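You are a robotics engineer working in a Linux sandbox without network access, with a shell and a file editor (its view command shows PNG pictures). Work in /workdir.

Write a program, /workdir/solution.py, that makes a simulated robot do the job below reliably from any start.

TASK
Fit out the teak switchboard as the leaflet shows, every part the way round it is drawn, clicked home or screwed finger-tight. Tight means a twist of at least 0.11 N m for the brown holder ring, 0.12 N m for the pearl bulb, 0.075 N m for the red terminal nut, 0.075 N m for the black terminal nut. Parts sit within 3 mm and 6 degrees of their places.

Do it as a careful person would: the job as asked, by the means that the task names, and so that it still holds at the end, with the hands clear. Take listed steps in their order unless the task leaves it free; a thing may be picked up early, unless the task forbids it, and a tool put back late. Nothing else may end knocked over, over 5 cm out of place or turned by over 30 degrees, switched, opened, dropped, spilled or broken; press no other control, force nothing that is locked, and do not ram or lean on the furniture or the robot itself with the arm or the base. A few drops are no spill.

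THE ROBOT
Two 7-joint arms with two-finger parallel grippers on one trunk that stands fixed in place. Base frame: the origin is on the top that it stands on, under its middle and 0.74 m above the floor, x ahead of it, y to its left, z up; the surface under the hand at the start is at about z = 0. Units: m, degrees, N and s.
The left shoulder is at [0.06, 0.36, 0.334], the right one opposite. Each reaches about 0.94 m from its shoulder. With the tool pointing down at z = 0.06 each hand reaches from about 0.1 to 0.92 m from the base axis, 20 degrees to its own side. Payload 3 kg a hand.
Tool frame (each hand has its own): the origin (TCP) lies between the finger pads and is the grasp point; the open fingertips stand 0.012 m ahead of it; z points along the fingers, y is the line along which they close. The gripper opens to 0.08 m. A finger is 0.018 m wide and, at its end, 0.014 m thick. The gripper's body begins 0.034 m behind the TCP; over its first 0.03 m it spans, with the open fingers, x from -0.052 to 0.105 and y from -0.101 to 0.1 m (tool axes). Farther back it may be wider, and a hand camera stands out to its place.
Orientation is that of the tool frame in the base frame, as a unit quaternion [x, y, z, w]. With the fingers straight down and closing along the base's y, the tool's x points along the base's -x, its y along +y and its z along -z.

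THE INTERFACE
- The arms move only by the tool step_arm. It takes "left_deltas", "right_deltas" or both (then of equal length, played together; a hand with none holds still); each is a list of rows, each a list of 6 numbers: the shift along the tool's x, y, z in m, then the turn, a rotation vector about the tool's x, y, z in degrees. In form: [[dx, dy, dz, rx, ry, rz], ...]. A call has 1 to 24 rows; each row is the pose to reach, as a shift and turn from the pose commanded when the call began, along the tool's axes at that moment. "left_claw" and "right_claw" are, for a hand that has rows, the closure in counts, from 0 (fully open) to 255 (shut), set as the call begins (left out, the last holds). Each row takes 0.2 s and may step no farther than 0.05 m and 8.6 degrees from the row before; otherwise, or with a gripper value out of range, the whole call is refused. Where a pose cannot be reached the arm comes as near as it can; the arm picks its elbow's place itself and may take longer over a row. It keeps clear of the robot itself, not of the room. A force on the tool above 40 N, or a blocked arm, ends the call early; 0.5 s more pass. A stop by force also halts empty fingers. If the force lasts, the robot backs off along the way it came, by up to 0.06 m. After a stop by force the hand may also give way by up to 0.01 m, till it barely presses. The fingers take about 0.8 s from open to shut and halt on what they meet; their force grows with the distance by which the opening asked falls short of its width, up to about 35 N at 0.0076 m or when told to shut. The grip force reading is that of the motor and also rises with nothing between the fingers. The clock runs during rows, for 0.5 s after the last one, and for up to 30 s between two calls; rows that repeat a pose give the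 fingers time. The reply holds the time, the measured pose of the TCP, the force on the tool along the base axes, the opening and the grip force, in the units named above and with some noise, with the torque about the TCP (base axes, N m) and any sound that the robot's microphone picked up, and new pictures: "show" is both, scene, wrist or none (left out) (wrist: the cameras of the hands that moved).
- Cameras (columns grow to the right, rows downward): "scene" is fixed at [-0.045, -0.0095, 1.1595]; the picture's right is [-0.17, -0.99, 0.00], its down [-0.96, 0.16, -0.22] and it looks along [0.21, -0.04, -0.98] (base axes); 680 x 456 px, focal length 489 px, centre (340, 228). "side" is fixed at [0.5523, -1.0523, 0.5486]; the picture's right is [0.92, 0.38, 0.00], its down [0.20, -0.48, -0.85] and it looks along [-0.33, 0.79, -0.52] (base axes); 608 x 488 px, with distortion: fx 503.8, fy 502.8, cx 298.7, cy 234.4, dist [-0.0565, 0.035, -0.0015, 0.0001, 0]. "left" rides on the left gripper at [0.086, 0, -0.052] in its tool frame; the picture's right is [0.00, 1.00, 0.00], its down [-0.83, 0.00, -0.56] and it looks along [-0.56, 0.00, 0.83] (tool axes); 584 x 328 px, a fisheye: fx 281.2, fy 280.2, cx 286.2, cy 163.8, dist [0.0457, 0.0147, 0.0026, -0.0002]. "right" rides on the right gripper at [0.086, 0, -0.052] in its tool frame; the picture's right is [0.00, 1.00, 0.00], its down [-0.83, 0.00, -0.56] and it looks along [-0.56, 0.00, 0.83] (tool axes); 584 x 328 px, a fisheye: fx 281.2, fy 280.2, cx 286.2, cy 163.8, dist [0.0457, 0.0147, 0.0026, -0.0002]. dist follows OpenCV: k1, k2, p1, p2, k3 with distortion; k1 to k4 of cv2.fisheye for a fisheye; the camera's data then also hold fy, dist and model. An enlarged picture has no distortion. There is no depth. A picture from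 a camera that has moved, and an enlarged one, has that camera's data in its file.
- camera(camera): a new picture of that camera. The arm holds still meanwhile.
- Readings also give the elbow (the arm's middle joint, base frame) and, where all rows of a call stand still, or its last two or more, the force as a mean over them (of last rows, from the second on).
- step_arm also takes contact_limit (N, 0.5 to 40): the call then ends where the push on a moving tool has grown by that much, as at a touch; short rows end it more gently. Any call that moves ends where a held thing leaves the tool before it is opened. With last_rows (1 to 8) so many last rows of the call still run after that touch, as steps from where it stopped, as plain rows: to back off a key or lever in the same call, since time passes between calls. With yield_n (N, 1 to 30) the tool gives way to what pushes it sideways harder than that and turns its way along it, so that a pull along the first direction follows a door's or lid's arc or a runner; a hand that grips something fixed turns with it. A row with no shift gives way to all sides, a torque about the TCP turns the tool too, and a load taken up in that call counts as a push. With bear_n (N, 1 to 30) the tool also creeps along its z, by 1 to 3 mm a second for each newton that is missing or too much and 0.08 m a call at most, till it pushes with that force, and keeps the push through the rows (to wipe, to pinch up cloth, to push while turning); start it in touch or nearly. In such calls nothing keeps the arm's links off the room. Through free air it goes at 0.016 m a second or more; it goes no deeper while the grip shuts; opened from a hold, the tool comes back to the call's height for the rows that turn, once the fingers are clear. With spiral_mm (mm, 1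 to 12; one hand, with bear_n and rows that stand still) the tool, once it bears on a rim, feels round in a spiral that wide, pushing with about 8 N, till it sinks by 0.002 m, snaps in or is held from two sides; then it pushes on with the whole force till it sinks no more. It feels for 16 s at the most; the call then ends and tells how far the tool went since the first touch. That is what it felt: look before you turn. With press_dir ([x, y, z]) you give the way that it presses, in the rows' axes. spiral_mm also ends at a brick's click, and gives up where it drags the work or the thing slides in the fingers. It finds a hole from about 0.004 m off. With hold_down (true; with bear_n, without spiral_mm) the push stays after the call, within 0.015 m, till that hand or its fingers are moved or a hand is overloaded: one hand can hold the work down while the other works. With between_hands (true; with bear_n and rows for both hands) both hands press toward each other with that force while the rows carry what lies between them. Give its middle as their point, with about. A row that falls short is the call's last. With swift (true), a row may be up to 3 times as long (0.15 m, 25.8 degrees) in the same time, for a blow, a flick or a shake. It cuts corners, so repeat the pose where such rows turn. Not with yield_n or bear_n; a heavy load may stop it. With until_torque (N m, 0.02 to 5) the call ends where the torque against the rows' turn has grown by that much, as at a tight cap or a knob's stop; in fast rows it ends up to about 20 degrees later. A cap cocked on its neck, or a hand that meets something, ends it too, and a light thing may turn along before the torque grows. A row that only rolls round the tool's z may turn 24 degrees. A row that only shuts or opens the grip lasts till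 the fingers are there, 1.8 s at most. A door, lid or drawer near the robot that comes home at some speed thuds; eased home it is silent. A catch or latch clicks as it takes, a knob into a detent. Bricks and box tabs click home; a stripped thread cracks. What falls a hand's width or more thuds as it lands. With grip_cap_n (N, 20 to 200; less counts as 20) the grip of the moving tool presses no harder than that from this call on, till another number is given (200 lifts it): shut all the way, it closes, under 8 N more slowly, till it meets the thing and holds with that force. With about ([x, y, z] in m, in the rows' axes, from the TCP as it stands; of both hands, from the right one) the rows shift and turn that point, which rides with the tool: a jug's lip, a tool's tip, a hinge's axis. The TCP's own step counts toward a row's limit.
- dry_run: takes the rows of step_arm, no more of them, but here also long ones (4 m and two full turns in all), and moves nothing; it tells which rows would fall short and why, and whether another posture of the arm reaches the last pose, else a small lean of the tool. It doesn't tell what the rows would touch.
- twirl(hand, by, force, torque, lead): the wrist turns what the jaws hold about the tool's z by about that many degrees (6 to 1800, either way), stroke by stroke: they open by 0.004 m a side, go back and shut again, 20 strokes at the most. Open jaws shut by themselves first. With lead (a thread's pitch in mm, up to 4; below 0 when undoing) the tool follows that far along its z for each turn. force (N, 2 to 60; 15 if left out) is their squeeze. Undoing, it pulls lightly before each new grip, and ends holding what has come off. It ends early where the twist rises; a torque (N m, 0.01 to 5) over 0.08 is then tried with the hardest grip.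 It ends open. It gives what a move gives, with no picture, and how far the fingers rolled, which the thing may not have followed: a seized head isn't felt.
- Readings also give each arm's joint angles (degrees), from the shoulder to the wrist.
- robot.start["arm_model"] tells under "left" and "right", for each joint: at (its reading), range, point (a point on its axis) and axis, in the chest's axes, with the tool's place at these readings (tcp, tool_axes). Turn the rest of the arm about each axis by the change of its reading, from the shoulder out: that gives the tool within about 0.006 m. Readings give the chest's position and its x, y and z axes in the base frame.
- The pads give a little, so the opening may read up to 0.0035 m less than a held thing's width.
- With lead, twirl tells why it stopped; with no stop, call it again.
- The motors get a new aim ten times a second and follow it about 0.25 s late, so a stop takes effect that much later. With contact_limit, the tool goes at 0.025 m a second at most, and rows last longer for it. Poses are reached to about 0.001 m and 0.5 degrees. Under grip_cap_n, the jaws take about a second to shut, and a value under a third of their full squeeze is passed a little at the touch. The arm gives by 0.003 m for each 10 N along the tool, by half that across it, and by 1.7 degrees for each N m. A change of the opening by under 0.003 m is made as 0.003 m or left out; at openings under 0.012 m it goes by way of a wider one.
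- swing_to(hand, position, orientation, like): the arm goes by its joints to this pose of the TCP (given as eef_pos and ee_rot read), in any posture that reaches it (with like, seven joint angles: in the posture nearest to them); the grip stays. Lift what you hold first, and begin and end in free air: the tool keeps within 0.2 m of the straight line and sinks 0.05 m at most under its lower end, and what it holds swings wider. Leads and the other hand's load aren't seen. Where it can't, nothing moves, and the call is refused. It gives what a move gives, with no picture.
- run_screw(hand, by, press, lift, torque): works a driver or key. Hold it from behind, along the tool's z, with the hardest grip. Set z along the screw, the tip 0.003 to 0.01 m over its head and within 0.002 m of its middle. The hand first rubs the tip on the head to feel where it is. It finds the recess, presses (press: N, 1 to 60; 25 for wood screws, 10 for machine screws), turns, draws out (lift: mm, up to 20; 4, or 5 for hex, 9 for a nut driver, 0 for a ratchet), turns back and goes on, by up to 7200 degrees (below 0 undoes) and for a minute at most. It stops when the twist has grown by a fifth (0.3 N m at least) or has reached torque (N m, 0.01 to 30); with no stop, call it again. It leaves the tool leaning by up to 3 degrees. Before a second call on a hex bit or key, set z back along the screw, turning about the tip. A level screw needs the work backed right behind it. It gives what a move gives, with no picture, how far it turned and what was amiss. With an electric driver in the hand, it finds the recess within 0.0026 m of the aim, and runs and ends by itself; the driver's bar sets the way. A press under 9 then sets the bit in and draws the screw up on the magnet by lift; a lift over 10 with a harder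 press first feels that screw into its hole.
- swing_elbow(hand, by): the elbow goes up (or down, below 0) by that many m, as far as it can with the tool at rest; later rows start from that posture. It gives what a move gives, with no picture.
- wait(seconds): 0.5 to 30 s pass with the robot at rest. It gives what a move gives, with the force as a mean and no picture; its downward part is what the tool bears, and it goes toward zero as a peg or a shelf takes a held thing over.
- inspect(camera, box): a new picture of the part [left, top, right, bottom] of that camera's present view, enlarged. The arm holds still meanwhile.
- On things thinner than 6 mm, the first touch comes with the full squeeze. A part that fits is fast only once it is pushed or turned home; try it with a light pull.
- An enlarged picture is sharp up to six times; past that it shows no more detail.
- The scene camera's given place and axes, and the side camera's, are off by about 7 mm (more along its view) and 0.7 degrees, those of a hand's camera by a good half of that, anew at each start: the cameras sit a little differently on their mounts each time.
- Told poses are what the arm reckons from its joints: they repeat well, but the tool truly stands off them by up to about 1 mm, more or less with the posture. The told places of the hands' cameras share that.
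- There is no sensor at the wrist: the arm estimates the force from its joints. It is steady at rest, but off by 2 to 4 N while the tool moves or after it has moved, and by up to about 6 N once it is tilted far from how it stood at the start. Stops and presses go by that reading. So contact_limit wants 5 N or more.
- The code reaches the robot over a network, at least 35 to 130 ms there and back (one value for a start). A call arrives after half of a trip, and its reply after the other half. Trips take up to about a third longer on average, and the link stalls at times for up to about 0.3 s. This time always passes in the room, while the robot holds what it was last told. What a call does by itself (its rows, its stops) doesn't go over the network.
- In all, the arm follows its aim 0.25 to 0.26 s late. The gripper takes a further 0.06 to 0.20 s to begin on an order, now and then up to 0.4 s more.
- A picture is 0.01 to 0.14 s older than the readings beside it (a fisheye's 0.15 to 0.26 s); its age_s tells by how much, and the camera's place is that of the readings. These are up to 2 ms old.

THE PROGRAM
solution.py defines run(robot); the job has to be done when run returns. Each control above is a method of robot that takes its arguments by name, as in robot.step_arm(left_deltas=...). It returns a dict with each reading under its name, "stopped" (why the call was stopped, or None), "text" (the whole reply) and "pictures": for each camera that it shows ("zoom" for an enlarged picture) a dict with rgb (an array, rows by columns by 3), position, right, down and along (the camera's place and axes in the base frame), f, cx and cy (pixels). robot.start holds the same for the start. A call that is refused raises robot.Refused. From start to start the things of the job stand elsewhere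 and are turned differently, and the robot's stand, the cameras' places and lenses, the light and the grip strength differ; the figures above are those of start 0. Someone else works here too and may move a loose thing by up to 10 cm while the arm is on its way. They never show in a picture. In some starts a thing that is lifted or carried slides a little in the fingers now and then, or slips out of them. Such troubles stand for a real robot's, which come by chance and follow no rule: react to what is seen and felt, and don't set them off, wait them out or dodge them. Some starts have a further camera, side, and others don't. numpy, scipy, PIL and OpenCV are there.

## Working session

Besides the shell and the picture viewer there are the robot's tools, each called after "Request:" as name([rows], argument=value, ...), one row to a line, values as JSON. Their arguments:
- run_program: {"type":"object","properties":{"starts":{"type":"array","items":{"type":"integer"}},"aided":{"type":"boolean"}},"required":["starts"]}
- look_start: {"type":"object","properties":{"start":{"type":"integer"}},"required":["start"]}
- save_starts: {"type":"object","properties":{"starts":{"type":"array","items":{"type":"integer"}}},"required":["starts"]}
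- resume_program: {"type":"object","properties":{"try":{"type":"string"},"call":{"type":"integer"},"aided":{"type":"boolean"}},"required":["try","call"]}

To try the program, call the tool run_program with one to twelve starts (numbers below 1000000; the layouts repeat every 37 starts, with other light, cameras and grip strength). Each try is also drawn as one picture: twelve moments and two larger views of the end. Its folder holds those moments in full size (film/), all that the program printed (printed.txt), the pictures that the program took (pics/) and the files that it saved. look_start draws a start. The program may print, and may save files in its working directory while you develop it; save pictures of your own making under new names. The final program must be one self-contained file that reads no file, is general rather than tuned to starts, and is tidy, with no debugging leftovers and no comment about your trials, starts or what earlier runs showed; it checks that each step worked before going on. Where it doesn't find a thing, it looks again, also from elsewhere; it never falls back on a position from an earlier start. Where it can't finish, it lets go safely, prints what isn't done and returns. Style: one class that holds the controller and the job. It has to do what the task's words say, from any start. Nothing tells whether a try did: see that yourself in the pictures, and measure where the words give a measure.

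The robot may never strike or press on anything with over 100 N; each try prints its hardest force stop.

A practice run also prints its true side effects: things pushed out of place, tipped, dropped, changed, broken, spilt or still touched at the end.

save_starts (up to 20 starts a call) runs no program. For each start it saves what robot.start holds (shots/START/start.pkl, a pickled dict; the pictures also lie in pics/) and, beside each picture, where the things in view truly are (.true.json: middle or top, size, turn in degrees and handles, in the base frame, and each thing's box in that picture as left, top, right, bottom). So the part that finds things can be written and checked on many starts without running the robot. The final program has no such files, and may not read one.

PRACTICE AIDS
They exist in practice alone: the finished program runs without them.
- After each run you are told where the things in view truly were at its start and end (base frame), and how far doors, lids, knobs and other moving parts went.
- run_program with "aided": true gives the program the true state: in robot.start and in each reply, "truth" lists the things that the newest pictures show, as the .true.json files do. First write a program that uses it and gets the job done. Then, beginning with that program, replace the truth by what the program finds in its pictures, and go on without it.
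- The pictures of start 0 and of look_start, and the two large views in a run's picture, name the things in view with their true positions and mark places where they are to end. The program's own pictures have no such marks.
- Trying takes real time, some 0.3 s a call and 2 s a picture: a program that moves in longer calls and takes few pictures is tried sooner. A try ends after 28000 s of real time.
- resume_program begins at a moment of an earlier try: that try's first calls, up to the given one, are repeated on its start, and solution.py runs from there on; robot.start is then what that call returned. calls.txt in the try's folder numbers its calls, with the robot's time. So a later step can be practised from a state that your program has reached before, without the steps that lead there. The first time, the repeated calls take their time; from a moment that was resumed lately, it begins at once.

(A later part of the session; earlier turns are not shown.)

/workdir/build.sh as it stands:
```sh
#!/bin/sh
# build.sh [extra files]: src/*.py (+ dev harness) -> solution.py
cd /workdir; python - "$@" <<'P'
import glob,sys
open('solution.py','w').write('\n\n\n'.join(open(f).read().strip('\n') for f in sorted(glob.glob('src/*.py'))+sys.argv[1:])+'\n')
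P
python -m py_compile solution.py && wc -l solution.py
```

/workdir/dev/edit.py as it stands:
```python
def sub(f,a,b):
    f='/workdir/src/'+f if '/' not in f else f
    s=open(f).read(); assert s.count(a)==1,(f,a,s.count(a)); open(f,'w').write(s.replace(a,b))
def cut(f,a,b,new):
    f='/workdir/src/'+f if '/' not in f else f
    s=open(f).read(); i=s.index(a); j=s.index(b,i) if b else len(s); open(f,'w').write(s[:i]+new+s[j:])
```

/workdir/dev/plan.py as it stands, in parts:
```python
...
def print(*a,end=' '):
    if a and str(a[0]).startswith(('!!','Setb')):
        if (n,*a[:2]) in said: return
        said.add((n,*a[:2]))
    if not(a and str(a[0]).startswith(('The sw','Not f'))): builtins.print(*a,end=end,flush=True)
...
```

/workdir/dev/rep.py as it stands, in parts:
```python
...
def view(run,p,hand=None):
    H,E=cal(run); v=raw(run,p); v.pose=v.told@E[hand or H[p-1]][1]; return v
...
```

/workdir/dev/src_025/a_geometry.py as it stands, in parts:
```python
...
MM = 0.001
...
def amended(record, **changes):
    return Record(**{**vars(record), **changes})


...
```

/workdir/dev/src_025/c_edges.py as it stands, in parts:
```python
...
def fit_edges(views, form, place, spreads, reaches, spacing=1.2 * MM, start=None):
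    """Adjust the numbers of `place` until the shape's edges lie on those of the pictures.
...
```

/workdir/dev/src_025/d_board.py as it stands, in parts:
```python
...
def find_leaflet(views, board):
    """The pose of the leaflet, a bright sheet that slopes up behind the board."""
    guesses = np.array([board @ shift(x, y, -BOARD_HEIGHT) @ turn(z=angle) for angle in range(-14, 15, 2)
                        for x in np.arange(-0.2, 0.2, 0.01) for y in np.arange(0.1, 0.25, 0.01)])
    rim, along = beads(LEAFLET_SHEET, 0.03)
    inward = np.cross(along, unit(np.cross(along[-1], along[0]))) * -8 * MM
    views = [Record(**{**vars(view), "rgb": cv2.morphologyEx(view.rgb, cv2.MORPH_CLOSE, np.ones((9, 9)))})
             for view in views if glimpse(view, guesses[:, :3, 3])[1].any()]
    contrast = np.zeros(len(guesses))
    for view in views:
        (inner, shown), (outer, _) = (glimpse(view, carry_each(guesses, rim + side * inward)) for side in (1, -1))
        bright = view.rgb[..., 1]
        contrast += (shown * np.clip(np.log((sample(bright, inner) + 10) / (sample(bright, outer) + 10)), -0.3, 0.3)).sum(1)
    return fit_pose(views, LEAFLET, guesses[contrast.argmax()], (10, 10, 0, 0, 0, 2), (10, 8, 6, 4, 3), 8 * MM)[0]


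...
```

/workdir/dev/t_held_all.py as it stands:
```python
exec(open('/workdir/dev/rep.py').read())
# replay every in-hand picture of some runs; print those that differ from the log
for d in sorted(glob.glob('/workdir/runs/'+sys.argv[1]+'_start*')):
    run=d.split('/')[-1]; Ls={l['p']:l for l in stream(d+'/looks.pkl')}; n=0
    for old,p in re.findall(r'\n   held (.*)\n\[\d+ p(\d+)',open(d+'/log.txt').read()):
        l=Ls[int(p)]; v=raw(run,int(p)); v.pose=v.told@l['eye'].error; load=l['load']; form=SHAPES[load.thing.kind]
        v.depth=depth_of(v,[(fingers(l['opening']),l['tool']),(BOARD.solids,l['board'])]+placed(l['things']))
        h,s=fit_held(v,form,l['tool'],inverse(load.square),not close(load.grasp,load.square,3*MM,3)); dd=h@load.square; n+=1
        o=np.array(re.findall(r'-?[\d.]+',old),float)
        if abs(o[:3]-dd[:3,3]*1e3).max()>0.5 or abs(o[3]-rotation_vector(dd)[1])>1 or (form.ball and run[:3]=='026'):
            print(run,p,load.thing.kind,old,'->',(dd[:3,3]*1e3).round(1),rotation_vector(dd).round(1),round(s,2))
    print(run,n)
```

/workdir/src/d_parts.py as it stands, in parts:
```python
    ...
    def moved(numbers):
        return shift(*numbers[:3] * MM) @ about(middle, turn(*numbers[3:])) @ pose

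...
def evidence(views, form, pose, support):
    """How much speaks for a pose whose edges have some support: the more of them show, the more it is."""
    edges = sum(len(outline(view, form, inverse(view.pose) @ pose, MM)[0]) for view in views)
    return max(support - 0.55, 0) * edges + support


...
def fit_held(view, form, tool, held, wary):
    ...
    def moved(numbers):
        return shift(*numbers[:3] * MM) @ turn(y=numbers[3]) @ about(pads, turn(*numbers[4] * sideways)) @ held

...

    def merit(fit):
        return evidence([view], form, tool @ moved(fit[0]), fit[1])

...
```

```bash
cd /workdir; cat > /tmp/e5.py <<'E'
exec(open('/workdir/dev/edit.py').read())
cut('d_parts.py','''    def merit(fit):
        return evidence([view], form, tool''',None,'''    numbers, support = fit_edges([view], form, place, (1, 0.5, 0.3, 0.5, 2), MM * np.array([2.5, 2, 1.2, 1]))
    swings, searches = range(-50, 51, 10), []   # each search has the spreads of its two turns, and its first guesses
    if form.ball:
        searches = [((0.5, 0.5), [None]), ((15, 10), [(0, 0, 1, swing, roll) for roll in range(-16, 17, 8) for swing in swings])]
    elif support < (0.8 if wary else 0.65):
        searches = [((15, 10), [(-12 * np.sin(np.radians(swing)), 0, sunk, swing, 0)
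                                for sunk in (-3, 1, 5, 9) for swing in swings])]
    for turns, guesses in searches:
        slid = max((fit_edges([view], form, place, (5, 0.5, 3, *turns), MM * np.array([4, 3, 2, 1.2, 1]), start=guess)
                    for guess in guesses), key=lambda fit: evidence([view], form, tool @ moved(fit[0]), fit[1]))
        if slid[1] > support + 0.15:
            numbers, support = slid
    return moved(numbers), support
''')
sub('d_board.py','''Record(**{**vars(view), "rgb": cv2.morphologyEx(view.rgb, cv2.MORPH_CLOSE, np.ones((9, 9)))})''','amended(view, rgb=cv2.morphologyEx(view.rgb, cv2.MORPH_CLOSE, np.ones((9, 9))))')
E
python /tmp/e5.py; (OMP_NUM_THREADS=1 python dev/t_held_all.py 026 > /tmp/o26.txt &  OMP_NUM_THREADS=1 python dev/t_held_all.py 025 > /tmp/o25.txt; wait); cat /tmp/o26.txt /tmp/o25.txt | grep -- "->" | cut -c1-130; cat dev/caps.py; cat runs/025_start388/printed.txt; head -5 runs/025_start388/calls.txt; ls runs/025_start388 runs/025_start388/film
```

```text
026_start0 24 bulb [ 0.3 -1.4  0.2] 0.2 0.87 -> [ 0.3 -1.4  0.2] [-9.5  0.2  0. ] 0.87
026_start0 26 bulb [ 0.3 -0.3 -0.1] -0.2 0.8 -> [ 0.3 -0.3 -0.1] [-9.4 -0.2 -0. ] 0.8
026_start0 30 bulb [ 0.7  0.1 -0.5] -0.1 0.77 -> [ 2.1  0.2 -0.3] [  0.1 -23.6   0. ] 1.0
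026_start0 32 bulb [1.6 0.7 0.5] -23.5 0.93 -> [1.6 0.7 0.5] [  0.2 -23.5   0. ] 0.93
026_start0 36 bulb [ 0.2  0.4 -0. ] -0.2 0.82 -> [ 0.2  0.4 -0. ] [-0.1 -0.2 -0. ] 0.82
026_start0 43 bulb [-0.6 -0.2  0.4] -0.2 0.73 -> [-0.6 -0.2  0.4] [-0.3 -0.2  0.3] 0.73
026_start26 24 bulb [-0.3 -0.1  0.1] -0.5 0.82 -> [-0.3 -0.1  0.1] [-7.2 -0.5 -0. ] 0.82
026_start26 26 bulb [ 0.   0.1 -0.2] 0.1 0.74 -> [ 0.   0.1 -0.2] [-8.4  0.1  0. ] 0.74
026_start26 30 bulb [1.1 0.3 0.5] -23.9 0.86 -> [1.1 0.3 0.5] [  0.3 -23.9   0.1] 0.86
026_start26 32 bulb [1.2 0.7 0.4] -25.6 0.86 -> [1.2 0.7 0.4] [  2.5 -25.6   0.6] 0.86
026_start26 36 bulb [0.  0.1 0.3] -0.2 0.69 -> [0.  0.1 0.3] [-0.2 -0.2 -0. ] 0.69
026_start26 43 bulb [0.1 0.4 0.9] -0.9 0.68 -> [0.1 0.4 0.9] [-0.1 -0.9  0.4] 0.68
026_start7 24 bulb [ 0.3 -0.8  0.4] 0.6 0.84 -> [ 0.3 -0.8  0.4] [-8.8  0.6  1.4] 0.84
026_start7 26 bulb [-0.2 -1.3 -0.2] -0.1 0.79 -> [-0.2 -1.3 -0.2] [-8.3 -0.1  1.3] 0.79
026_start7 30 bulb [ 1.7 -1.3  0.4] -23.9 0.88 -> [ 1.7 -1.3  0.4] [ -0.6 -23.9  -0.1] 0.88
026_start7 32 bulb [ 2.4 -0.6  0.7] -24.0 0.88 -> [ 2.4 -0.6  0.7] [ -0.6 -24.   -0.1] 0.88
026_start7 36 bulb [-0.1 -0.9  0.8] -0.3 0.79 -> [-0.1 -0.9  0.8] [-1.  -0.3 -0. ] 0.79
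026_start7 43 bulb [-0.  -0.4  0.7] -0.3 0.72 -> [-0.  -0.4  0.7] [ 0.1 -0.3 -0.1] 0.72
025_start396 190 bulb [ 0.1 -0.   1.8] -22.0 0.72 -> [-0.5 -0.1  1.1] [-3.5 -0.8 -0. ] 0.83
025_start396 193 bulb [-4.5  0.1  1.5] 29.2 0.62 -> [-3.2 -0.4  1.3] [-7.  -0.9 -0.1] 0.75
025_start396 196 bulb [-1.1  0.5  0.4] -0.1 0.54 -> [-2.4 -0.   1. ] [-7.  -1.6 -0.1] 0.79
025_start396 199 bulb [-1.6  0.4  1.7] -23.1 0.66 -> [-2.5  0.   1.3] [-6.7 -1.1 -0.1] 0.77
025_start396 202 bulb [-1.7 -0.3  1.7] -23.3 0.67 -> [-2.9 -0.6  1.6] [-6.7 -0.9 -0.1] 0.78
025_start396 205 bulb [-1.5 -0.1  2. ] -23.4 0.75 -> [-2.1 -0.2  1.3] [-5.7 -0.4 -0. ] 0.69
025_start396 208 bulb [-2.  -0.   1.7] -23.4 0.73 -> [-3.2 -0.5  1.5] [-6.6 -0.8 -0. ] 0.81
025_start396 211 bulb [-2.2  0.3  1.6] -23.0 0.74 -> [-3.3 -0.   1.4] [-7.4 -0.2 -0. ] 0.85
025_start396 214 bulb [-1.4 -0.2  1.6] -23.4 0.67 -> [-2.5 -0.6  1.3] [-6.7 -0.8 -0. ] 0.8
025_start396 217 bulb [-1.6  0.3  2.1] -23.0 0.72 -> [-2.6 -0.1  1.8] [-7.3  0.5  0. ] 0.83
025_start396 220 bulb [-2.1  0.2  1.8] -22.8 0.7 -> [-3.2 -0.1  1.6] [-7.4  0.9  0.1] 0.82
025_start396 223 bulb [-2.3  0.1  1.4] -22.8 0.7 -> [-3.3 -0.4  1.2] [-7.2  0.2  0. ] 0.82
025_start396 225 bulb [-2.4  0.   1.8] -22.9 0.68 -> [-3.3 -0.4  1.5] [-7.7  0.6  0. ] 0.79
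025_start396 232 bulb [-1.   0.1  3. ] 31.0 0.99 -> [0.8 0.  2.4] [ 0. -0.  0.] 0.99
025_start396 235 bulb [-1.1 -0.8  2.9] 31.2 1.0 -> [ 0.5 -0.8  2.3] [0.  0.1 0. ] 0.98
025_start398 59 orange pilot light [-0.3  0.2 -0.6] 7.0 0.91 -> [-0.4 -0.  -0. ] [-0.   0.4 -0. ] 0.74
"""caps.py RUN: top view of both seated capacitors from the sharpest late picture of each try"""
exec(open('/workdir/dev/rep.py').read())
ims=[];ls=[]
for d in sorted(glob.glob(f'/workdir/runs/{sys.argv[1]}_start*')):
    run=d.split('/')[-1]; L=stream(d+'/looks.pkl'); F,V=restore(run); best=None
    for l in L:
        cap=l['things'][12]
        if not cap.fitted: continue
        v=V(l['p']); f=SHAPES[cap.kind]; home=v.eye.board@cap.seat.pose; top=carry(home,f.ink.mean(0))
        if not glimpse(v,carry(home,f.corners[f.corners[:,2]>0.05]))[1].all(): continue
        load=[(SHAPES[l['load'].thing.kind].solids,l['tool']@inverse(l['load'].grasp))] if l['load'] else []
        v.depth=depth_of(v,v.fingers+load)
        if not in_sight(v,carry(inverse(v.pose)@home,f.ink)).all(): continue
        ray=v.pose[:3,3]-top; q=v.f/np.linalg.norm(ray)*unit(ray)[2]
        if best is None or q>best[0]: best=(q,v,home,l['p'],f)
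    if not best: print(run,'none'); continue
    q,v,home,p,f=best; pose,c=read_ink(v,f,home); print(run,p,round(q),'yaw',round(wrap(heading(inverse(home)@pose),180),1),round(c,2))
    g=np.mgrid[25:-25:-.25,-25:25:.25]*MM; P=carry(home,np.dstack([g[1],g[0],0*g[0]+f.ink[0,2]]))
    px=np.float32(glimpse(v,P)[0]); im=cv2.remap(np.ascontiguousarray(v.rgb[...,::-1]),px,None,cv2.INTER_CUBIC); im=np.uint8(np.clip(im*1.4,0,255))
    cv2.circle(im,(100,100),56,(0,255,0)); cv2.line(im,(100,0),(100,40),(0,255,0)); cv2.line(im,(100,160),(100,200),(0,255,0)); ims.append(im); ls.append(run[-3:])
mont(ims,6,'/workdir/v/caps.png',1.0,ls)
left []
1 0.1 s dry_run
2 2.5 s step_arm
3 2.6 s dry_run
4 8.0 s step_arm
5 10.1 s step_arm
runs/025_start388:
calls.txt
film
film.png
log.txt
looks.pkl
pics
printed.txt
solution.py
states.pkl

runs/025_start388/film:
00_0s.png
01_54s.png
02_96s.png
03_180s.png
04_253s.png
05_400s.png
06_556s.png
07_839s.png
08_1017s.png
09_1328s.png
10_1554s.png
11_1873s.png
```

```bash
cd /workdir; ./build.sh dev/harness.py; (cd /tmp/s1; OMP_NUM_THREADS=1 python /workdir/dev/sim.py 7 2>&1 | tail -2) & (mkdir -p /tmp/s2; cd /tmp/s2; OMP_NUM_THREADS=1 python /workdir/dev/sim.py 36 2>&1 | tail -2); wait; ./build.sh; cp -r src dev/src_027; awk 'length>130 {print FILENAME": "FNR": "length}' solution.py; grep -n "open(\|pickle\|truth\|^class \|print(" solution.py | cut -c1-140; python -m pyflakes solution.py 2>&1 | head; python - <<'E'
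import ast,re
s=open('/workdir/solution.py').read(); t=ast.parse(s)
names=[n.name for n in ast.walk(t) if isinstance(n,ast.FunctionDef)]+[x.id for n in t.body if isinstance(n,ast.Assign) for g in n.targets for x in ast.walk(g) if isinstance(x,ast.Name)]
print('unused:',[n for n in names if len(re.findall(r'\b'+n+r'\b',s))<2])
E
```

```text
2024 solution.py
The switchboard is fitted out.
sim 1227 real 43 pics 117 MB 212 left []
The switchboard is fitted out.
sim 1278 real 57 pics 122 MB 222 left []
1959 solution.py
1277:class Fitter:
1899:                print(f"Setback: {setback}.")
1951:            print(f"Stopped: {failure}.")
1955:        print(f"Not fitted: {', '.join(left)}." if left else "The switchboard is fitted out.")
python3.13: No module named pyflakes
unused: ['__init__']
```

Request:
run_program(starts=[406,407,410,413,415,417,420,423,426,428,431,433])

```text
start 406: the program ran to its end; ended at 1427 s after 588 calls; force stops 0; side effects: none; picture: runs/027_start406/film.png
truly, at the start (base frame, m): red switch module middle [0.236, 0.09, 0.018], turned -169.0 degrees; white switch module middle [0.222, 0.318, 0.018], turned 54.0 degrees; green switch module middle [0.458, 0.326, 0.018], turned -14.0 degrees; speed regulator middle [0.108, -0.202, 0.022], turned -180.0 degrees; black regulator knob middle [0.497, -0.411, 0.008], turned -32.0 degrees; three-pin outlet module middle [0.239, -0.005, 0.017], turned 172.0 degrees; yellow plug-in tester middle [0.275, -0.271, 0.02], turned -170.0 degrees; orange pilot light middle [0.426, 0.524, 0.019], turned 90.0 degrees; blue pilot light middle [0.283, 0.266, 0.019], turned -168.0 degrees; porcelain fuse carrier middle [0.536, 0.265, 0.018], turned -172.0 degrees; porcelain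 fuse carrier middle [0.151, 0.089, 0.018], turned -99.0 degrees; brown holder ring middle [0.514, 0.02, 0.008], turned 157.0 degrees; pearl bulb middle [0.514, 0.141, 0.037], turned -170.0 degrees; red terminal nut middle [0.451, -0.166, 0.008], turned -19.0 degrees; black terminal nut middle [0.33, -0.192, 0.008], turned -171.0 degrees; grey test capacitor middle [0.374, -0.312, 0.025], turned -62.0 degrees
truly, at the end (base frame, m): red switch module middle [0.34, 0.145, 0.036], turned 90.0 degrees; white switch module middle [0.34, 0.107, 0.036], turned -90.0 degrees; green switch module middle [0.34, 0.069, 0.036], turned -90.0 degrees; speed regulator middle [0.34, 0.018, 0.04], turned -90.0 degrees; black regulator knob middle [0.34, 0.018, 0.06], turned -90.0 degrees; three-pin outlet module middle [0.34, -0.048, 0.035], turned -90.0 degrees; yellow plug-in tester middle [0.34, -0.048, 0.054], turned -90.0 degrees; orange pilot light middle [0.34, 0.211, 0.038], turned 105.0 degrees; blue pilot light middle [0.34, 0.178, 0.037], turned 163.0 degrees; porcelain fuse carrier middle [0.416, 0.154, 0.06], turned 90.0 degrees; porcelain fuse carrier middle [0.416, 0.198, 0.06], turned -90.0 degrees; brown holder ring middle [0.416, 0.082, 0.059], turned -124.0 degrees; pearl bulb middle [0.416, 0.082, 0.088], turned 43.0 degrees; red terminal nut middle [0.436, 0.018, 0.056], turned 73.0 degrees; black terminal nut middle [0.398, 0.018, 0.056], turned -95.0 degrees; grey test capacitor middle [0.416, -0.027, 0.067], turned -90.0 degrees
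Setback: the right hand did not get through: it fell short.
The switchboard is fitted out.

start 407: the program ran to its end; ended at 1675 s after 729 calls; force stops 0; side effects: none; picture: runs/027_start407/film.png
truly, at the start (base frame, m): red switch module middle [0.484, 0.311, 0.018], turned 61.0 degrees; white switch module middle [0.49, 0.035, 0.018], turned 162.0 degrees; green switch module middle [0.28, 0.043, 0.018], turned 74.0 degrees; speed regulator middle [0.27, -0.565, 0.022], turned -166.0 degrees; black regulator knob middle [0.484, -0.259, 0.008], turned 27.0 degrees; three-pin outlet module middle [0.473, -0.608, 0.017], turned 19.0 degrees; yellow plug-in tester middle [0.407, -0.383, 0.02], turned -43.0 degrees; orange pilot light middle [0.247, -0.167, 0.019], turned -25.0 degrees; blue pilot light middle [0.372, 0.1, 0.019], turned -165.0 degrees; porcelain fuse carrier middle [0.122, 0.16, 0.018], turned 139.0 degrees; porcelain fuse carrier middle [0.183, 0.086, 0.018], turned -136.0 degrees; brown holder ring middle [0.582, 0.221, 0.008], turned -48.0 degrees; pearl bulb middle [0.301, 0.168, 0.037], turned -102.0 degrees; red terminal nut middle [0.551, -0.344, 0.008], turned 100.0 degrees; black terminal nut middle [0.509, -0.312, 0.008], turned 112.0 degrees; grey test capacitor middle [0.181, -0.226, 0.025], turned -116.0 degrees
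truly, at the end (base frame, m): red switch module middle [0.34, -0.055, 0.036], turned 90.0 degrees; white switch module middle [0.34, -0.093, 0.036], turned 90.0 degrees; green switch module middle [0.34, -0.131, 0.036], turned -91.0 degrees; speed regulator middle [0.34, -0.182, 0.04], turned -90.0 degrees; black regulator knob middle [0.34, -0.182, 0.06], turned -88.0 degrees; three-pin outlet module middle [0.34, -0.248, 0.035], turned -90.0 degrees; yellow plug-in tester middle [0.34, -0.248, 0.053], turned -90.0 degrees; orange pilot light middle [0.34, 0.011, 0.037], turned -17.0 degrees; blue pilot light middle [0.34, -0.022, 0.037], turned -165.0 degrees; porcelain fuse carrier middle [0.416, -0.002, 0.06], turned 90.0 degrees; porcelain fuse carrier middle [0.416, -0.046, 0.06], turned -90.0 degrees; brown holder ring middle [0.416, -0.118, 0.059], turned -16.0 degrees; pearl bulb middle [0.416, -0.118, 0.088], turned 146.0 degrees; red terminal nut middle [0.436, -0.182, 0.056], turned -140.0 degrees; black terminal nut middle [0.398, -0.182, 0.056], turned 83.0 degrees; grey test capacitor middle [0.416, -0.227, 0.067], turned -91.0 degrees
Setback: the fuse carrier is not where it seemed to be.
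The switchboard is fitted out.

start 410: the program ran to its end; ended at 1521 s after 640 calls; force stops 0; side effects: none; picture: runs/027_start410/film.png
truly, at the start (base frame, m): red switch module middle [0.632, 0.512, 0.018], turned -119.0 degrees; white switch module middle [0.28, 0.193, 0.018], turned -158.0 degrees; green switch module middle [0.223, 0.04, 0.018], turned 179.0 degrees; speed regulator middle [0.17, -0.221, 0.022], turned 85.0 degrees; black regulator knob middle [0.452, -0.142, 0.008], turned 72.0 degrees; three-pin outlet module middle [0.284, -0.046, 0.017], turned 161.0 degrees; yellow plug-in tester middle [0.313, -0.161, 0.022], turned 55.0 degrees; orange pilot light middle [0.533, 0.557, 0.019], turned 7.0 degrees; blue pilot light middle [0.255, 0.35, 0.019], turned 160.0 degrees; porcelain fuse carrier middle [0.573, 0.45, 0.018], turned 174.0 degrees; porcelain fuse carrier middle [0.158, 0.15, 0.018], turned 67.0 degrees; brown holder ring middle [0.168, 0.565, 0.008], turned -68.0 degrees; pearl bulb middle [0.282, 0.486, 0.037], turned 168.0 degrees; red terminal nut middle [0.229, 0.129, 0.008], turned -65.0 degrees; black terminal nut middle [0.394, -0.056, 0.008], turned 90.0 degrees; grey test capacitor middle [0.27, 0.035, 0.025], turned -59.0 degrees
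truly, at the end (base frame, m): red switch module middle [0.34, 0.245, 0.036], turned -90.0 degrees; white switch module middle [0.34, 0.207, 0.036], turned -89.0 degrees; green switch module middle [0.34, 0.169, 0.036], turned 90.0 degrees; speed regulator middle [0.34, 0.118, 0.04], turned -90.0 degrees; black regulator knob middle [0.34, 0.118, 0.06], turned -90.0 degrees; three-pin outlet module middle [0.34, 0.052, 0.035], turned -90.0 degrees; yellow plug-in tester middle [0.34, 0.052, 0.053], turned -90.0 degrees; orange pilot light middle [0.34, 0.311, 0.037], turned -8.0 degrees; blue pilot light middle [0.34, 0.278, 0.037], turned 116.0 degrees; porcelain fuse carrier middle [0.416, 0.298, 0.06], turned -90.0 degrees; porcelain fuse carrier middle [0.416, 0.254, 0.06], turned 90.0 degrees; brown holder ring middle [0.416, 0.182, 0.059], turned -96.0 degrees; pearl bulb middle [0.416, 0.182, 0.088], turned -83.0 degrees; red terminal nut middle [0.436, 0.118, 0.056], turned -33.0 degrees; black terminal nut middle [0.398, 0.118, 0.056], turned 135.0 degrees; grey test capacitor middle [0.416, 0.073, 0.067], turned 90.0 degrees
The switchboard is fitted out.

start 413: the program ran to its end; ended at 1556 s after 667 calls; force stops 0; side effects: none; picture: runs/027_start413/film.png
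truly, at the start (base frame, m): red switch module middle [0.541, 0.315, 0.018], turned 61.0 degrees; white switch module middle [0.506, 0.498, 0.018], turned 86.0 degrees; green switch module middle [0.269, 0.106, 0.018], turned 53.0 degrees; speed regulator middle [0.236, -0.349, 0.022], turned -56.0 degrees; black regulator knob middle [0.172, 0.0, 0.008], turned -99.0 degrees; three-pin outlet module middle [0.413, -0.329, 0.017], turned 17.0 degrees; yellow plug-in tester middle [0.384, -0.397, 0.02], turned 86.0 degrees; orange pilot light middle [0.223, 0.227, 0.019], turned -15.0 degrees; blue pilot light middle [0.393, 0.488, 0.019], turned 26.0 degrees; porcelain fuse carrier middle [0.51, 0.239, 0.018], turned 120.0 degrees; porcelain fuse carrier middle [0.206, 0.29, 0.018], turned -5.0 degrees; brown holder ring middle [0.284, 0.49, 0.008], turned 175.0 degrees; pearl bulb middle [0.298, 0.248, 0.037], turned 150.0 degrees; red terminal nut middle [0.522, -0.275, 0.008], turned -60.0 degrees; black terminal nut middle [0.328, -0.328, 0.008], turned 152.0 degrees; grey test capacitor middle [0.229, -0.203, 0.025], turned -49.0 degrees
truly, at the end (base frame, m): red switch module middle [0.34, 0.145, 0.036], turned 90.0 degrees; white switch module middle [0.34, 0.107, 0.036], turned 90.0 degrees; green switch module middle [0.34, 0.069, 0.036], turned 90.0 degrees; speed regulator middle [0.34, 0.018, 0.04], turned -91.0 degrees; black regulator knob middle [0.34, 0.018, 0.06], turned -90.0 degrees; three-pin outlet module middle [0.34, -0.048, 0.035], turned -90.0 degrees; yellow plug-in tester middle [0.34, -0.048, 0.053], turned -90.0 degrees; orange pilot light middle [0.34, 0.211, 0.038], turned -45.0 degrees; blue pilot light middle [0.34, 0.178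, 0.037], turned -34.0 degrees; porcelain fuse carrier middle [0.416, 0.198, 0.06], turned -90.0 degrees; porcelain fuse carrier middle [0.416, 0.154, 0.06], turned -90.0 degrees; brown holder ring middle [0.416, 0.082, 0.059], turned 86.0 degrees; pearl bulb middle [0.416, 0.082, 0.088], turned 36.0 degrees; red terminal nut middle [0.436, 0.018, 0.056], turned 50.0 degrees; black terminal nut middle [0.398, 0.018, 0.056], turned -131.0 degrees; grey test capacitor middle [0.416, -0.027, 0.067], turned -91.0 degrees
Setback: the white switch is not where it seemed to be.
The switchboard is fitted out.

start 415: the program ran to its end; ended at 1523 s after 669 calls; force stops 1, the hardest at 40 N; side effects: none; picture: runs/027_start415/film.png
truly, at the start (base frame, m): red switch module middle [0.362, 0.22, 0.018], turned -2.0 degrees; white switch module middle [0.276, -0.091, 0.018], turned 26.0 degrees; green switch module middle [0.496, 0.016, 0.018], turned 132.0 degrees; speed regulator middle [0.169, -0.132, 0.022], turned 149.0 degrees; black regulator knob middle [0.456, -0.313, 0.008], turned -4.0 degrees; three-pin outlet module middle [0.482, -0.204, 0.017], turned 70.0 degrees; yellow plug-in tester middle [0.345, -0.262, 0.02], turned -108.0 degrees; orange pilot light middle [0.454, 0.399, 0.019], turned 106.0 degrees; blue pilot light middle [0.256, 0.086, 0.019], turned -110.0 degrees; porcelain fuse carrier middle [0.229, 0.394, 0.018], turned 120.0 degrees; porcelain fuse carrier middle [0.484, 0.14, 0.018], turned -122.0 degrees; brown holder ring middle [0.485, -0.094, 0.008], turned 143.0 degrees; pearl bulb middle [0.209, 0.217, 0.037], turned 123.0 degrees; red terminal nut middle [0.433, -0.258, 0.008], turned 22.0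 degrees; black terminal nut middle [0.273, -0.286, 0.008], turned 169.0 degrees; grey test capacitor middle [0.315, -0.406, 0.025], turned -30.0 degrees
truly, at the end (base frame, m): red switch module middle [0.34, 0.045, 0.036], turned -91.0 degrees; white switch module middle [0.34, 0.007, 0.036], turned 90.0 degrees; green switch module middle [0.34, -0.031, 0.036], turned -90.0 degrees; speed regulator middle [0.34, -0.082, 0.04], turned -90.0 degrees; black regulator knob middle [0.34, -0.082, 0.06], turned -90.0 degrees; three-pin outlet module middle [0.34, -0.148, 0.035], turned -90.0 degrees; yellow plug-in tester middle [0.34, -0.148, 0.054], turned -90.0 degrees; orange pilot light middle [0.34, 0.111, 0.037], turned 105.0 degrees; blue pilot light middle [0.34, 0.078, 0.037], turned -133.0 degrees; porcelain fuse carrier middle [0.416, 0.054, 0.06], turned -90.0 degrees; porcelain fuse carrier middle [0.416, 0.098, 0.06], turned -89.0 degrees; brown holder ring middle [0.416, -0.018, 0.059], turned 8.0 degrees; pearl bulb middle [0.416, -0.018, 0.088], turned -7.0 degrees; red terminal nut middle [0.436, -0.082, 0.056], turned 117.0 degrees; black terminal nut middle [0.398, -0.082, 0.056], turned -70.0 degrees; grey test capacitor middle [0.416, -0.127, 0.067], turned -90.0 degrees
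Setback: the blue pilot light is not where it seemed to be.
The switchboard is fitted out.

start 417: the program ran to its end; ended at 1689 s after 765 calls; force stops 0; side effects: none; picture: runs/027_start417/film.png
truly, at the start (base frame, m): red switch module middle [0.492, 0.167, 0.018], turned -112.0 degrees; white switch module middle [0.216, -0.085, 0.018], turned 46.0 degrees; green switch module middle [0.318, 0.117, 0.018], turned 2.0 degrees; speed regulator middle [0.134, -0.178, 0.022], turned 151.0 degrees; black regulator knob middle [0.376, -0.407, 0.008], turned 14.0 degrees; three-pin outlet module middle [0.223, -0.552, 0.017], turned -164.0 degrees; yellow plug-in tester middle [0.501, -0.428, 0.02], turned 125.0 degrees; orange pilot light middle [0.24, 0.217, 0.019], turned 53.0 degrees; blue pilot light middle [0.307, 0.052, 0.019], turned 162.0 degrees; porcelain fuse carrier middle [0.384, 0.116, 0.018], turned -45.0 degrees; porcelain fuse carrier middle [0.332, 0.221, 0.018], turned 15.0 degrees; brown holder ring middle [0.093, 0.012, 0.008], turned -20.0 degrees; pearl bulb middle [0.086, 0.154, 0.037], turned 61.0 degrees; red terminal nut middle [0.386, -0.31, 0.008], turned -141.0 degrees; black terminal nut middle [0.267, -0.379, 0.008], turned 76.0 degrees; grey test capacitor middle [0.443, 0.018, 0.025], turned -161.0 degrees
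truly, at the end (base frame, m): red switch module middle [0.29, -0.055, 0.036], turned -90.0 degrees; white switch module middle [0.29, -0.093, 0.036], turned 90.0 degrees; green switch module middle [0.29, -0.131, 0.036], turned 90.0 degrees; speed regulator middle [0.29, -0.182, 0.04], turned -90.0 degrees; black regulator knob middle [0.29, -0.182, 0.06], turned -90.0 degrees; three-pin outlet module middle [0.29, -0.248, 0.035], turned -90.0 degrees; yellow plug-in tester middle [0.29, -0.248, 0.053], turned -90.0 degrees; orange pilot light middle [0.29, 0.011, 0.037], turned 82.0 degrees; blue pilot light middle [0.29, -0.022, 0.037], turned 166.0 degrees; porcelain fuse carrier middle [0.366, -0.002, 0.06], turned -90.0 degrees; porcelain fuse carrier middle [0.366, -0.046, 0.06], turned -90.0 degrees; brown holder ring middle [0.366, -0.118, 0.059], turned 107.0 degrees; pearl bulb middle [0.366, -0.118, 0.088], turned -114.0 degrees; red terminal nut middle [0.386, -0.182, 0.056], turned -81.0 degrees; black terminal nut middle [0.348, -0.182, 0.056], turned -164.0 degrees; grey test capacitor middle [0.366, -0.227, 0.067], turned -90.0 degrees
Setback: the red switch is not where it seemed to be.
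Setback: the left hand did not get through: it fell short.
The switchboard is fitted out.

start 420: the program ran to its end; ended at 2085 s after 970 calls; force stops 0; side effects: none; picture: runs/027_start420/film.png
truly, at the start (base frame, m): red switch module middle [0.112, 0.036, 0.018], turned 116.0 degrees; white switch module middle [0.024, 0.186, 0.018], turned 139.0 degrees; green switch module middle [0.578, -0.016, 0.018], turned -135.0 degrees; speed regulator middle [0.373, -0.557, 0.022], turned -106.0 degrees; black regulator knob middle [0.419, -0.358, 0.008], turned -149.0 degrees; three-pin outlet module middle [0.286, -0.563, 0.017], turned 86.0 degrees; yellow plug-in tester middle [0.262, -0.483, 0.02], turned 16.0 degrees; orange pilot light middle [0.237, -0.108, 0.019], turned 33.0 degrees; blue pilot light middle [0.249, 0.012, 0.019], turned 136.0 degrees; porcelain fuse carrier middle [0.104, -0.054, 0.018], turned -37.0 degrees; porcelain fuse carrier middle [0.44, -0.052, 0.018], turned 59.0 degrees; brown holder ring middle [0.484, 0.244, 0.008], turned 18.0 degrees; pearl bulb middle [0.285, 0.23, 0.037], turned -68.0 degrees; red terminal nut middle [0.455, -0.544, 0.008], turned 160.0 degrees; black terminal nut middle [0.222, -0.251, 0.008], turned 0.0 degrees; grey test capacitor middle [0.334, -0.42, 0.025], turned 82.0 degrees
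truly, at the end (base frame, m): red switch module middle [0.29, -0.105, 0.036], turned 90.0 degrees; white switch module middle [0.29, -0.143, 0.036], turned 90.0 degrees; green switch module middle [0.29, -0.181, 0.036], turned -90.0 degrees; speed regulator middle [0.29, -0.232, 0.04], turned -90.0 degrees; black regulator knob middle [0.29, -0.232, 0.06], turned -89.0 degrees; three-pin outlet module middle [0.29, -0.298, 0.035], turned -90.0 degrees; yellow plug-in tester middle [0.29, -0.298, 0.053], turned -90.0 degrees; orange pilot light middle [0.29, -0.039, 0.037], turned -73.0 degrees; blue pilot light middle [0.29, -0.072, 0.038], turned 137.0 degrees; porcelain fuse carrier middle [0.366, -0.052, 0.06], turned -90.0 degrees; porcelain fuse carrier middle [0.366, -0.096, 0.06], turned 90.0 degrees; brown holder ring middle [0.366, -0.168, 0.059], turned 50.0 degrees; pearl bulb middle [0.366, -0.168, 0.088], turned 146.0 degrees; red terminal nut middle [0.386, -0.232, 0.056], turned 163.0 degrees; black terminal nut middle [0.348, -0.232, 0.056], turned 138.0 degrees; grey test capacitor middle [0.366, -0.277, 0.067], turned -90.0 degrees
Setback: the red switch is not where it seemed to be.
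Setback: the grey capacitor is not where it seemed to be.
The switchboard is fitted out.

start 423: the program ran to its end; ended at 1728 s after 758 calls; force stops 0; side effects: none; picture: runs/027_start423/film.png
truly, at the start (base frame, m): red switch module middle [0.586, 0.418, 0.018], turned 96.0 degrees; white switch module middle [0.187, 0.145, 0.018], turned 6.0 degrees; green switch module middle [0.282, 0.37, 0.018], turned 11.0 degrees; speed regulator middle [0.227, -0.279, 0.022], turned -110.0 degrees; black regulator knob middle [0.439, -0.113, 0.008], turned -81.0 degrees; three-pin outlet module middle [0.274, 0.164, 0.017], turned 88.0 degrees; yellow plug-in tester middle [0.449, -0.213, 0.02], turned -68.0 degrees; orange pilot light middle [0.284, 0.227, 0.019], turned -83.0 degrees; blue pilot light middle [0.52, 0.323, 0.019], turned -23.0 degrees; porcelain fuse carrier middle [0.301, 0.484, 0.018], turned -151.0 degrees; porcelain fuse carrier middle [0.472, 0.12, 0.018], turned 0.0 degrees; brown holder ring middle [0.176, 0.246, 0.008], turned -131.0 degrees; pearl bulb middle [0.392, 0.422, 0.037], turned -161.0 degrees; red terminal nut middle [0.229, -0.353, 0.008], turned 91.0 degrees; black terminal nut middle [0.216, -0.079, 0.008], turned -114.0 degrees; grey test capacitor middle [0.306, -0.356, 0.025], turned -2.0 degrees
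truly, at the end (base frame, m): red switch module middle [0.34, 0.145, 0.036], turned 90.0 degrees; white switch module middle [0.34, 0.107, 0.036], turned -91.0 degrees; green switch module middle [0.34, 0.069, 0.036], turned -90.0 degrees; speed regulator middle [0.34, 0.018, 0.04], turned -90.0 degrees; black regulator knob middle [0.34, 0.018, 0.06], turned -91.0 degrees; three-pin outlet module middle [0.34, -0.048, 0.035], turned -90.0 degrees; yellow plug-in tester middle [0.34, -0.048, 0.053], turned -90.0 degrees; orange pilot light middle [0.34, 0.211, 0.037], turned 52.0 degrees; blue pilot light middle [0.34, 0.178, 0.037], turned -68.0 degrees; porcelain fuse carrier middle [0.416, 0.198, 0.06], turned -90.0 degrees; porcelain fuse carrier middle [0.416, 0.154, 0.06], turned -90.0 degrees; brown holder ring middle [0.416, 0.082, 0.059], turned -70.0 degrees; pearl bulb middle [0.416, 0.082, 0.088], turned 55.0 degrees; red terminal nut middle [0.436, 0.018, 0.056], turned -129.0 degrees; black terminal nut middle [0.398, 0.018, 0.056], turned -25.0 degrees; grey test capacitor middle [0.416, -0.027, 0.067], turned 91.0 degrees
Setback: the left hand did not get through: it fell short.
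Setback: the left hand did not get through: it fell short.
Setback: the tester is not where it seemed to be.
The switchboard is fitted out.

start 426: the program ran to its end; ended at 1980 s after 946 calls; force stops 1, the hardest at 40 N; side effects: none; picture: runs/027_start426/film.png
truly, at the start (base frame, m): red switch module middle [0.15, 0.227, 0.018], turned -60.0 degrees; white switch module middle [0.227, 0.3, 0.018], turned -105.0 degrees; green switch module middle [0.682, 0.339, 0.018], turned 67.0 degrees; speed regulator middle [0.444, -0.249, 0.022], turned -39.0 degrees; black regulator knob middle [0.303, -0.305, 0.008], turned 54.0 degrees; three-pin outlet module middle [0.219, -0.241, 0.017], turned 163.0 degrees; yellow plug-in tester middle [0.287, -0.133, 0.02], turned -124.0 degrees; orange pilot light middle [0.349, 0.494, 0.019], turned 139.0 degrees; blue pilot light middle [0.471, 0.101, 0.019], turned -164.0 degrees; porcelain fuse carrier middle [0.225, 0.028, 0.018], turned -146.0 degrees; porcelain fuse carrier middle [0.426, 0.495, 0.018], turned -164.0 degrees; brown holder ring middle [0.418, 0.296, 0.008], turned 4.0 degrees; pearl bulb middle [0.195, 0.104, 0.037], turned -118.0 degrees; red terminal nut middle [0.527, -0.209, 0.008], turned 45.0 degrees; black terminal nut middle [0.587, -0.26, 0.008], turned 23.0 degrees; grey test capacitor middle [0.466, -0.107, 0.025], turned -59.0 degrees
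truly, at the end (base frame, m): red switch module middle [0.34, 0.145, 0.036], turned -90.0 degrees; white switch module middle [0.34, 0.107, 0.036], turned 90.0 degrees; green switch module middle [0.34, 0.069, 0.036], turned 91.0 degrees; speed regulator middle [0.34, 0.018, 0.04], turned -91.0 degrees; black regulator knob middle [0.34, 0.018, 0.06], turned -91.0 degrees; three-pin outlet module middle [0.34, -0.048, 0.035], turned -90.0 degrees; yellow plug-in tester middle [0.34, -0.048, 0.053], turned -90.0 degrees; orange pilot light middle [0.34, 0.211, 0.037], turned -71.0 degrees; blue pilot light middle [0.34, 0.178, 0.037], turned -59.0 degrees; porcelain fuse carrier middle [0.416, 0.198, 0.06], turned -90.0 degrees; porcelain fuse carrier middle [0.416, 0.154, 0.06], turned 91.0 degrees; brown holder ring middle [0.416, 0.082, 0.059], turned 81.0 degrees; pearl bulb middle [0.416, 0.082, 0.088], turned 128.0 degrees; red terminal nut middle [0.436, 0.018, 0.056], turned 168.0 degrees; black terminal nut middle [0.398, 0.018, 0.056], turned 160.0 degrees; grey test capacitor middle [0.416, -0.026, 0.067], turned -91.0 degrees
Setback: the green switch slipped out of the fingers.
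Setback: the fuse carrier is not where it seemed to be.
Setback: the red nut sat askew on its thread.
Setback: the left hand did not get through: stopped in row 2 (left hand): the force on the tool passed its limit at 40 N (the readings are from after the stop); the commanded pose is now the measured one.
Setback: the tester slipped out of the fingers.
The switchboard is fitted out.

start 428: the program ran to its end; ended at 1487 s after 658 calls; force stops 0; side effects: none; picture: runs/027_start428/film.png
truly, at the start (base frame, m): red switch module middle [0.291, 0.495, 0.018], turned -22.0 degrees; white switch module middle [0.198, 0.126, 0.018], turned 52.0 degrees; green switch module middle [0.504, 0.186, 0.018], turned -104.0 degrees; speed regulator middle [0.488, -0.267, 0.022], turned 42.0 degrees; black regulator knob middle [0.339, -0.155, 0.008], turned 38.0 degrees; three-pin outlet module middle [0.496, -0.177, 0.017], turned 112.0 degrees; yellow plug-in tester middle [0.52, 0.067, 0.02], turned 90.0 degrees; orange pilot light middle [0.381, 0.31, 0.019], turned -23.0 degrees; blue pilot light middle [0.241, 0.357, 0.019], turned -102.0 degrees; porcelain fuse carrier middle [0.321, 0.354, 0.018], turned -107.0 degrees; porcelain fuse carrier middle [0.277, 0.012, 0.018], turned -28.0 degrees; brown holder ring middle [0.468, 0.296, 0.008], turned -94.0 degrees; pearl bulb middle [0.563, 0.419, 0.037], turned 162.0 degrees; red terminal nut middle [0.133, -0.111, 0.008], turned 46.0 degrees; black terminal nut middle [0.202, -0.173, 0.008], turned 4.0 degrees; grey test capacitor middle [0.336, -0.399, 0.025], turned -79.0 degrees
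truly, at the end (base frame, m): red switch module middle [0.34, 0.145, 0.036], turned -90.0 degrees; white switch module middle [0.34, 0.107, 0.036], turned 90.0 degrees; green switch module middle [0.34, 0.069, 0.036], turned 90.0 degrees; speed regulator middle [0.34, 0.018, 0.04], turned -90.0 degrees; black regulator knob middle [0.34, 0.018, 0.06], turned -90.0 degrees; three-pin outlet module middle [0.34, -0.048, 0.035], turned -91.0 degrees; yellow plug-in tester middle [0.34, -0.048, 0.054], turned -91.0 degrees; orange pilot light middle [0.34, 0.211, 0.037], turned 37.0 degrees; blue pilot light middle [0.34, 0.178, 0.037], turned -177.0 degrees; porcelain fuse carrier middle [0.416, 0.154, 0.06], turned -90.0 degrees; porcelain fuse carrier middle [0.416, 0.198, 0.06], turned 90.0 degrees; brown holder ring middle [0.416, 0.082, 0.059], turned 41.0 degrees; pearl bulb middle [0.416, 0.082, 0.088], turned 34.0 degrees; red terminal nut middle [0.436, 0.018, 0.056], turned 153.0 degrees; black terminal nut middle [0.398, 0.018, 0.056], turned 81.0 degrees; grey test capacitor middle [0.416, -0.027, 0.067], turned -90.0 degrees
The switchboard is fitted out.

start 431: the program ran to its end; ended at 1540 s after 653 calls; force stops 3, the hardest at 40 N; side effects: none; picture: runs/027_start431/film.png
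truly, at the start (base frame, m): red switch module middle [0.121, -0.043, 0.018], turned 69.0 degrees; white switch module middle [0.091, 0.163, 0.018], turned -67.0 degrees; green switch module middle [0.101, 0.051, 0.018], turned -123.0 degrees; speed regulator middle [0.144, -0.136, 0.022], turned -126.0 degrees; black regulator knob middle [0.417, -0.404, 0.008], turned 44.0 degrees; three-pin outlet module middle [0.248, -0.467, 0.017], turned 5.0 degrees; yellow plug-in tester middle [0.227, -0.329, 0.02], turned -80.0 degrees; orange pilot light middle [0.46, 0.172, 0.019], turned -18.0 degrees; blue pilot light middle [0.301, 0.255, 0.019], turned -150.0 degrees; porcelain fuse carrier middle [0.228, 0.295, 0.018], turned 162.0 degrees; porcelain fuse carrier middle [0.396, 0.122, 0.018], turned -55.0 degrees; brown holder ring middle [0.171, 0.058, 0.008], turned 10.0 degrees; pearl bulb middle [0.335, 0.339, 0.037], turned -16.0 degrees; red terminal nut middle [0.165, -0.205, 0.008], turned 143.0 degrees; black terminal nut middle [0.517, -0.473, 0.008], turned 57.0 degrees; grey test capacitor middle [0.461, -0.152, 0.025], turned -114.0 degrees
truly, at the end (base frame, m): red switch module middle [0.29, -0.005, 0.036], turned -89.0 degrees; white switch module middle [0.29, -0.043, 0.036], turned -90.0 degrees; green switch module middle [0.29, -0.081, 0.036], turned -90.0 degrees; speed regulator middle [0.29, -0.132, 0.04], turned -90.0 degrees; black regulator knob middle [0.29, -0.132, 0.06], turned -89.0 degrees; three-pin outlet module middle [0.29, -0.198, 0.035], turned -90.0 degrees; yellow plug-in tester middle [0.29, -0.198, 0.054], turned -90.0 degrees; orange pilot light middle [0.29, 0.061, 0.037], turned 13.0 degrees; blue pilot light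 middle [0.29, 0.028, 0.037], turned -168.0 degrees; porcelain fuse carrier middle [0.366, 0.048, 0.06], turned 90.0 degrees; porcelain fuse carrier middle [0.366, 0.004, 0.06], turned 89.0 degrees; brown holder ring middle [0.366, -0.068, 0.059], turned 146.0 degrees; pearl bulb middle [0.366, -0.068, 0.088], turned -116.0 degrees; red terminal nut middle [0.386, -0.132, 0.056], turned -112.0 degrees; black terminal nut middle [0.348, -0.132, 0.056], turned 161.0 degrees; grey test capacitor middle [0.366, -0.177, 0.067], turned -89.0 degrees
The switchboard is fitted out.

start 433: the program ran to its end; ended at 1679 s after 729 calls; force stops 0; side effects: none; picture: runs/027_start433/film.png
truly, at the start (base frame, m): red switch module middle [0.111, -0.025, 0.018], turned -134.0 degrees; white switch module middle [0.481, -0.017, 0.018], turned 159.0 degrees; green switch module middle [0.086, 0.139, 0.018], turned 170.0 degrees; speed regulator middle [0.483, -0.401, 0.022], turned 97.0 degrees; black regulator knob middle [0.282, -0.181, 0.008], turned -7.0 degrees; three-pin outlet module middle [0.393, -0.373, 0.017], turned 83.0 degrees; yellow plug-in tester middle [0.233, -0.374, 0.02], turned -5.0 degrees; orange pilot light middle [0.28, -0.091, 0.019], turned 5.0 degrees; blue pilot light middle [0.382, 0.275, 0.019], turned -10.0 degrees; porcelain fuse carrier middle [0.275, -0.018, 0.018], turned -24.0 degrees; porcelain fuse carrier middle [0.53, -0.076, 0.018], turned 5.0 degrees; brown holder ring middle [0.342, 0.113, 0.008], turned 90.0 degrees; pearl bulb middle [0.448, 0.312, 0.037], turned -77.0 degrees; red terminal nut middle [0.333, -0.385, 0.008], turned -120.0 degrees; black terminal nut middle [0.448, -0.334,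 0.008], turned 135.0 degrees; grey test capacitor middle [0.49, -0.256, 0.025], turned 50.0 degrees
truly, at the end (base frame, m): red switch module middle [0.34, -0.055, 0.036], turned 90.0 degrees; white switch module middle [0.34, -0.093, 0.036], turned -90.0 degrees; green switch module middle [0.34, -0.131, 0.036], turned 90.0 degrees; speed regulator middle [0.34, -0.182, 0.04], turned -90.0 degrees; black regulator knob middle [0.34, -0.182, 0.06], turned -90.0 degrees; three-pin outlet module middle [0.34, -0.248, 0.035], turned -90.0 degrees; yellow plug-in tester middle [0.34, -0.248, 0.053], turned -90.0 degrees; orange pilot light middle [0.34, 0.011, 0.037], turned 96.0 degrees; blue pilot light middle [0.34, -0.022, 0.038], turned -101.0 degrees; porcelain fuse carrier middle [0.416, -0.002, 0.06], turned -90.0 degrees; porcelain fuse carrier middle [0.416, -0.046, 0.06], turned 90.0 degrees; brown holder ring middle [0.416, -0.118, 0.059], turned 150.0 degrees; pearl bulb middle [0.416, -0.118, 0.088], turned 168.0 degrees; red terminal nut middle [0.436, -0.182, 0.056], turned -42.0 degrees; black terminal nut middle [0.398, -0.182, 0.056], turned -161.0 degrees; grey test capacitor middle [0.416, -0.227, 0.067], turned 91.0 degrees
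Setback: the regulator is not where it seemed to be.
The switchboard is fitted out.
```

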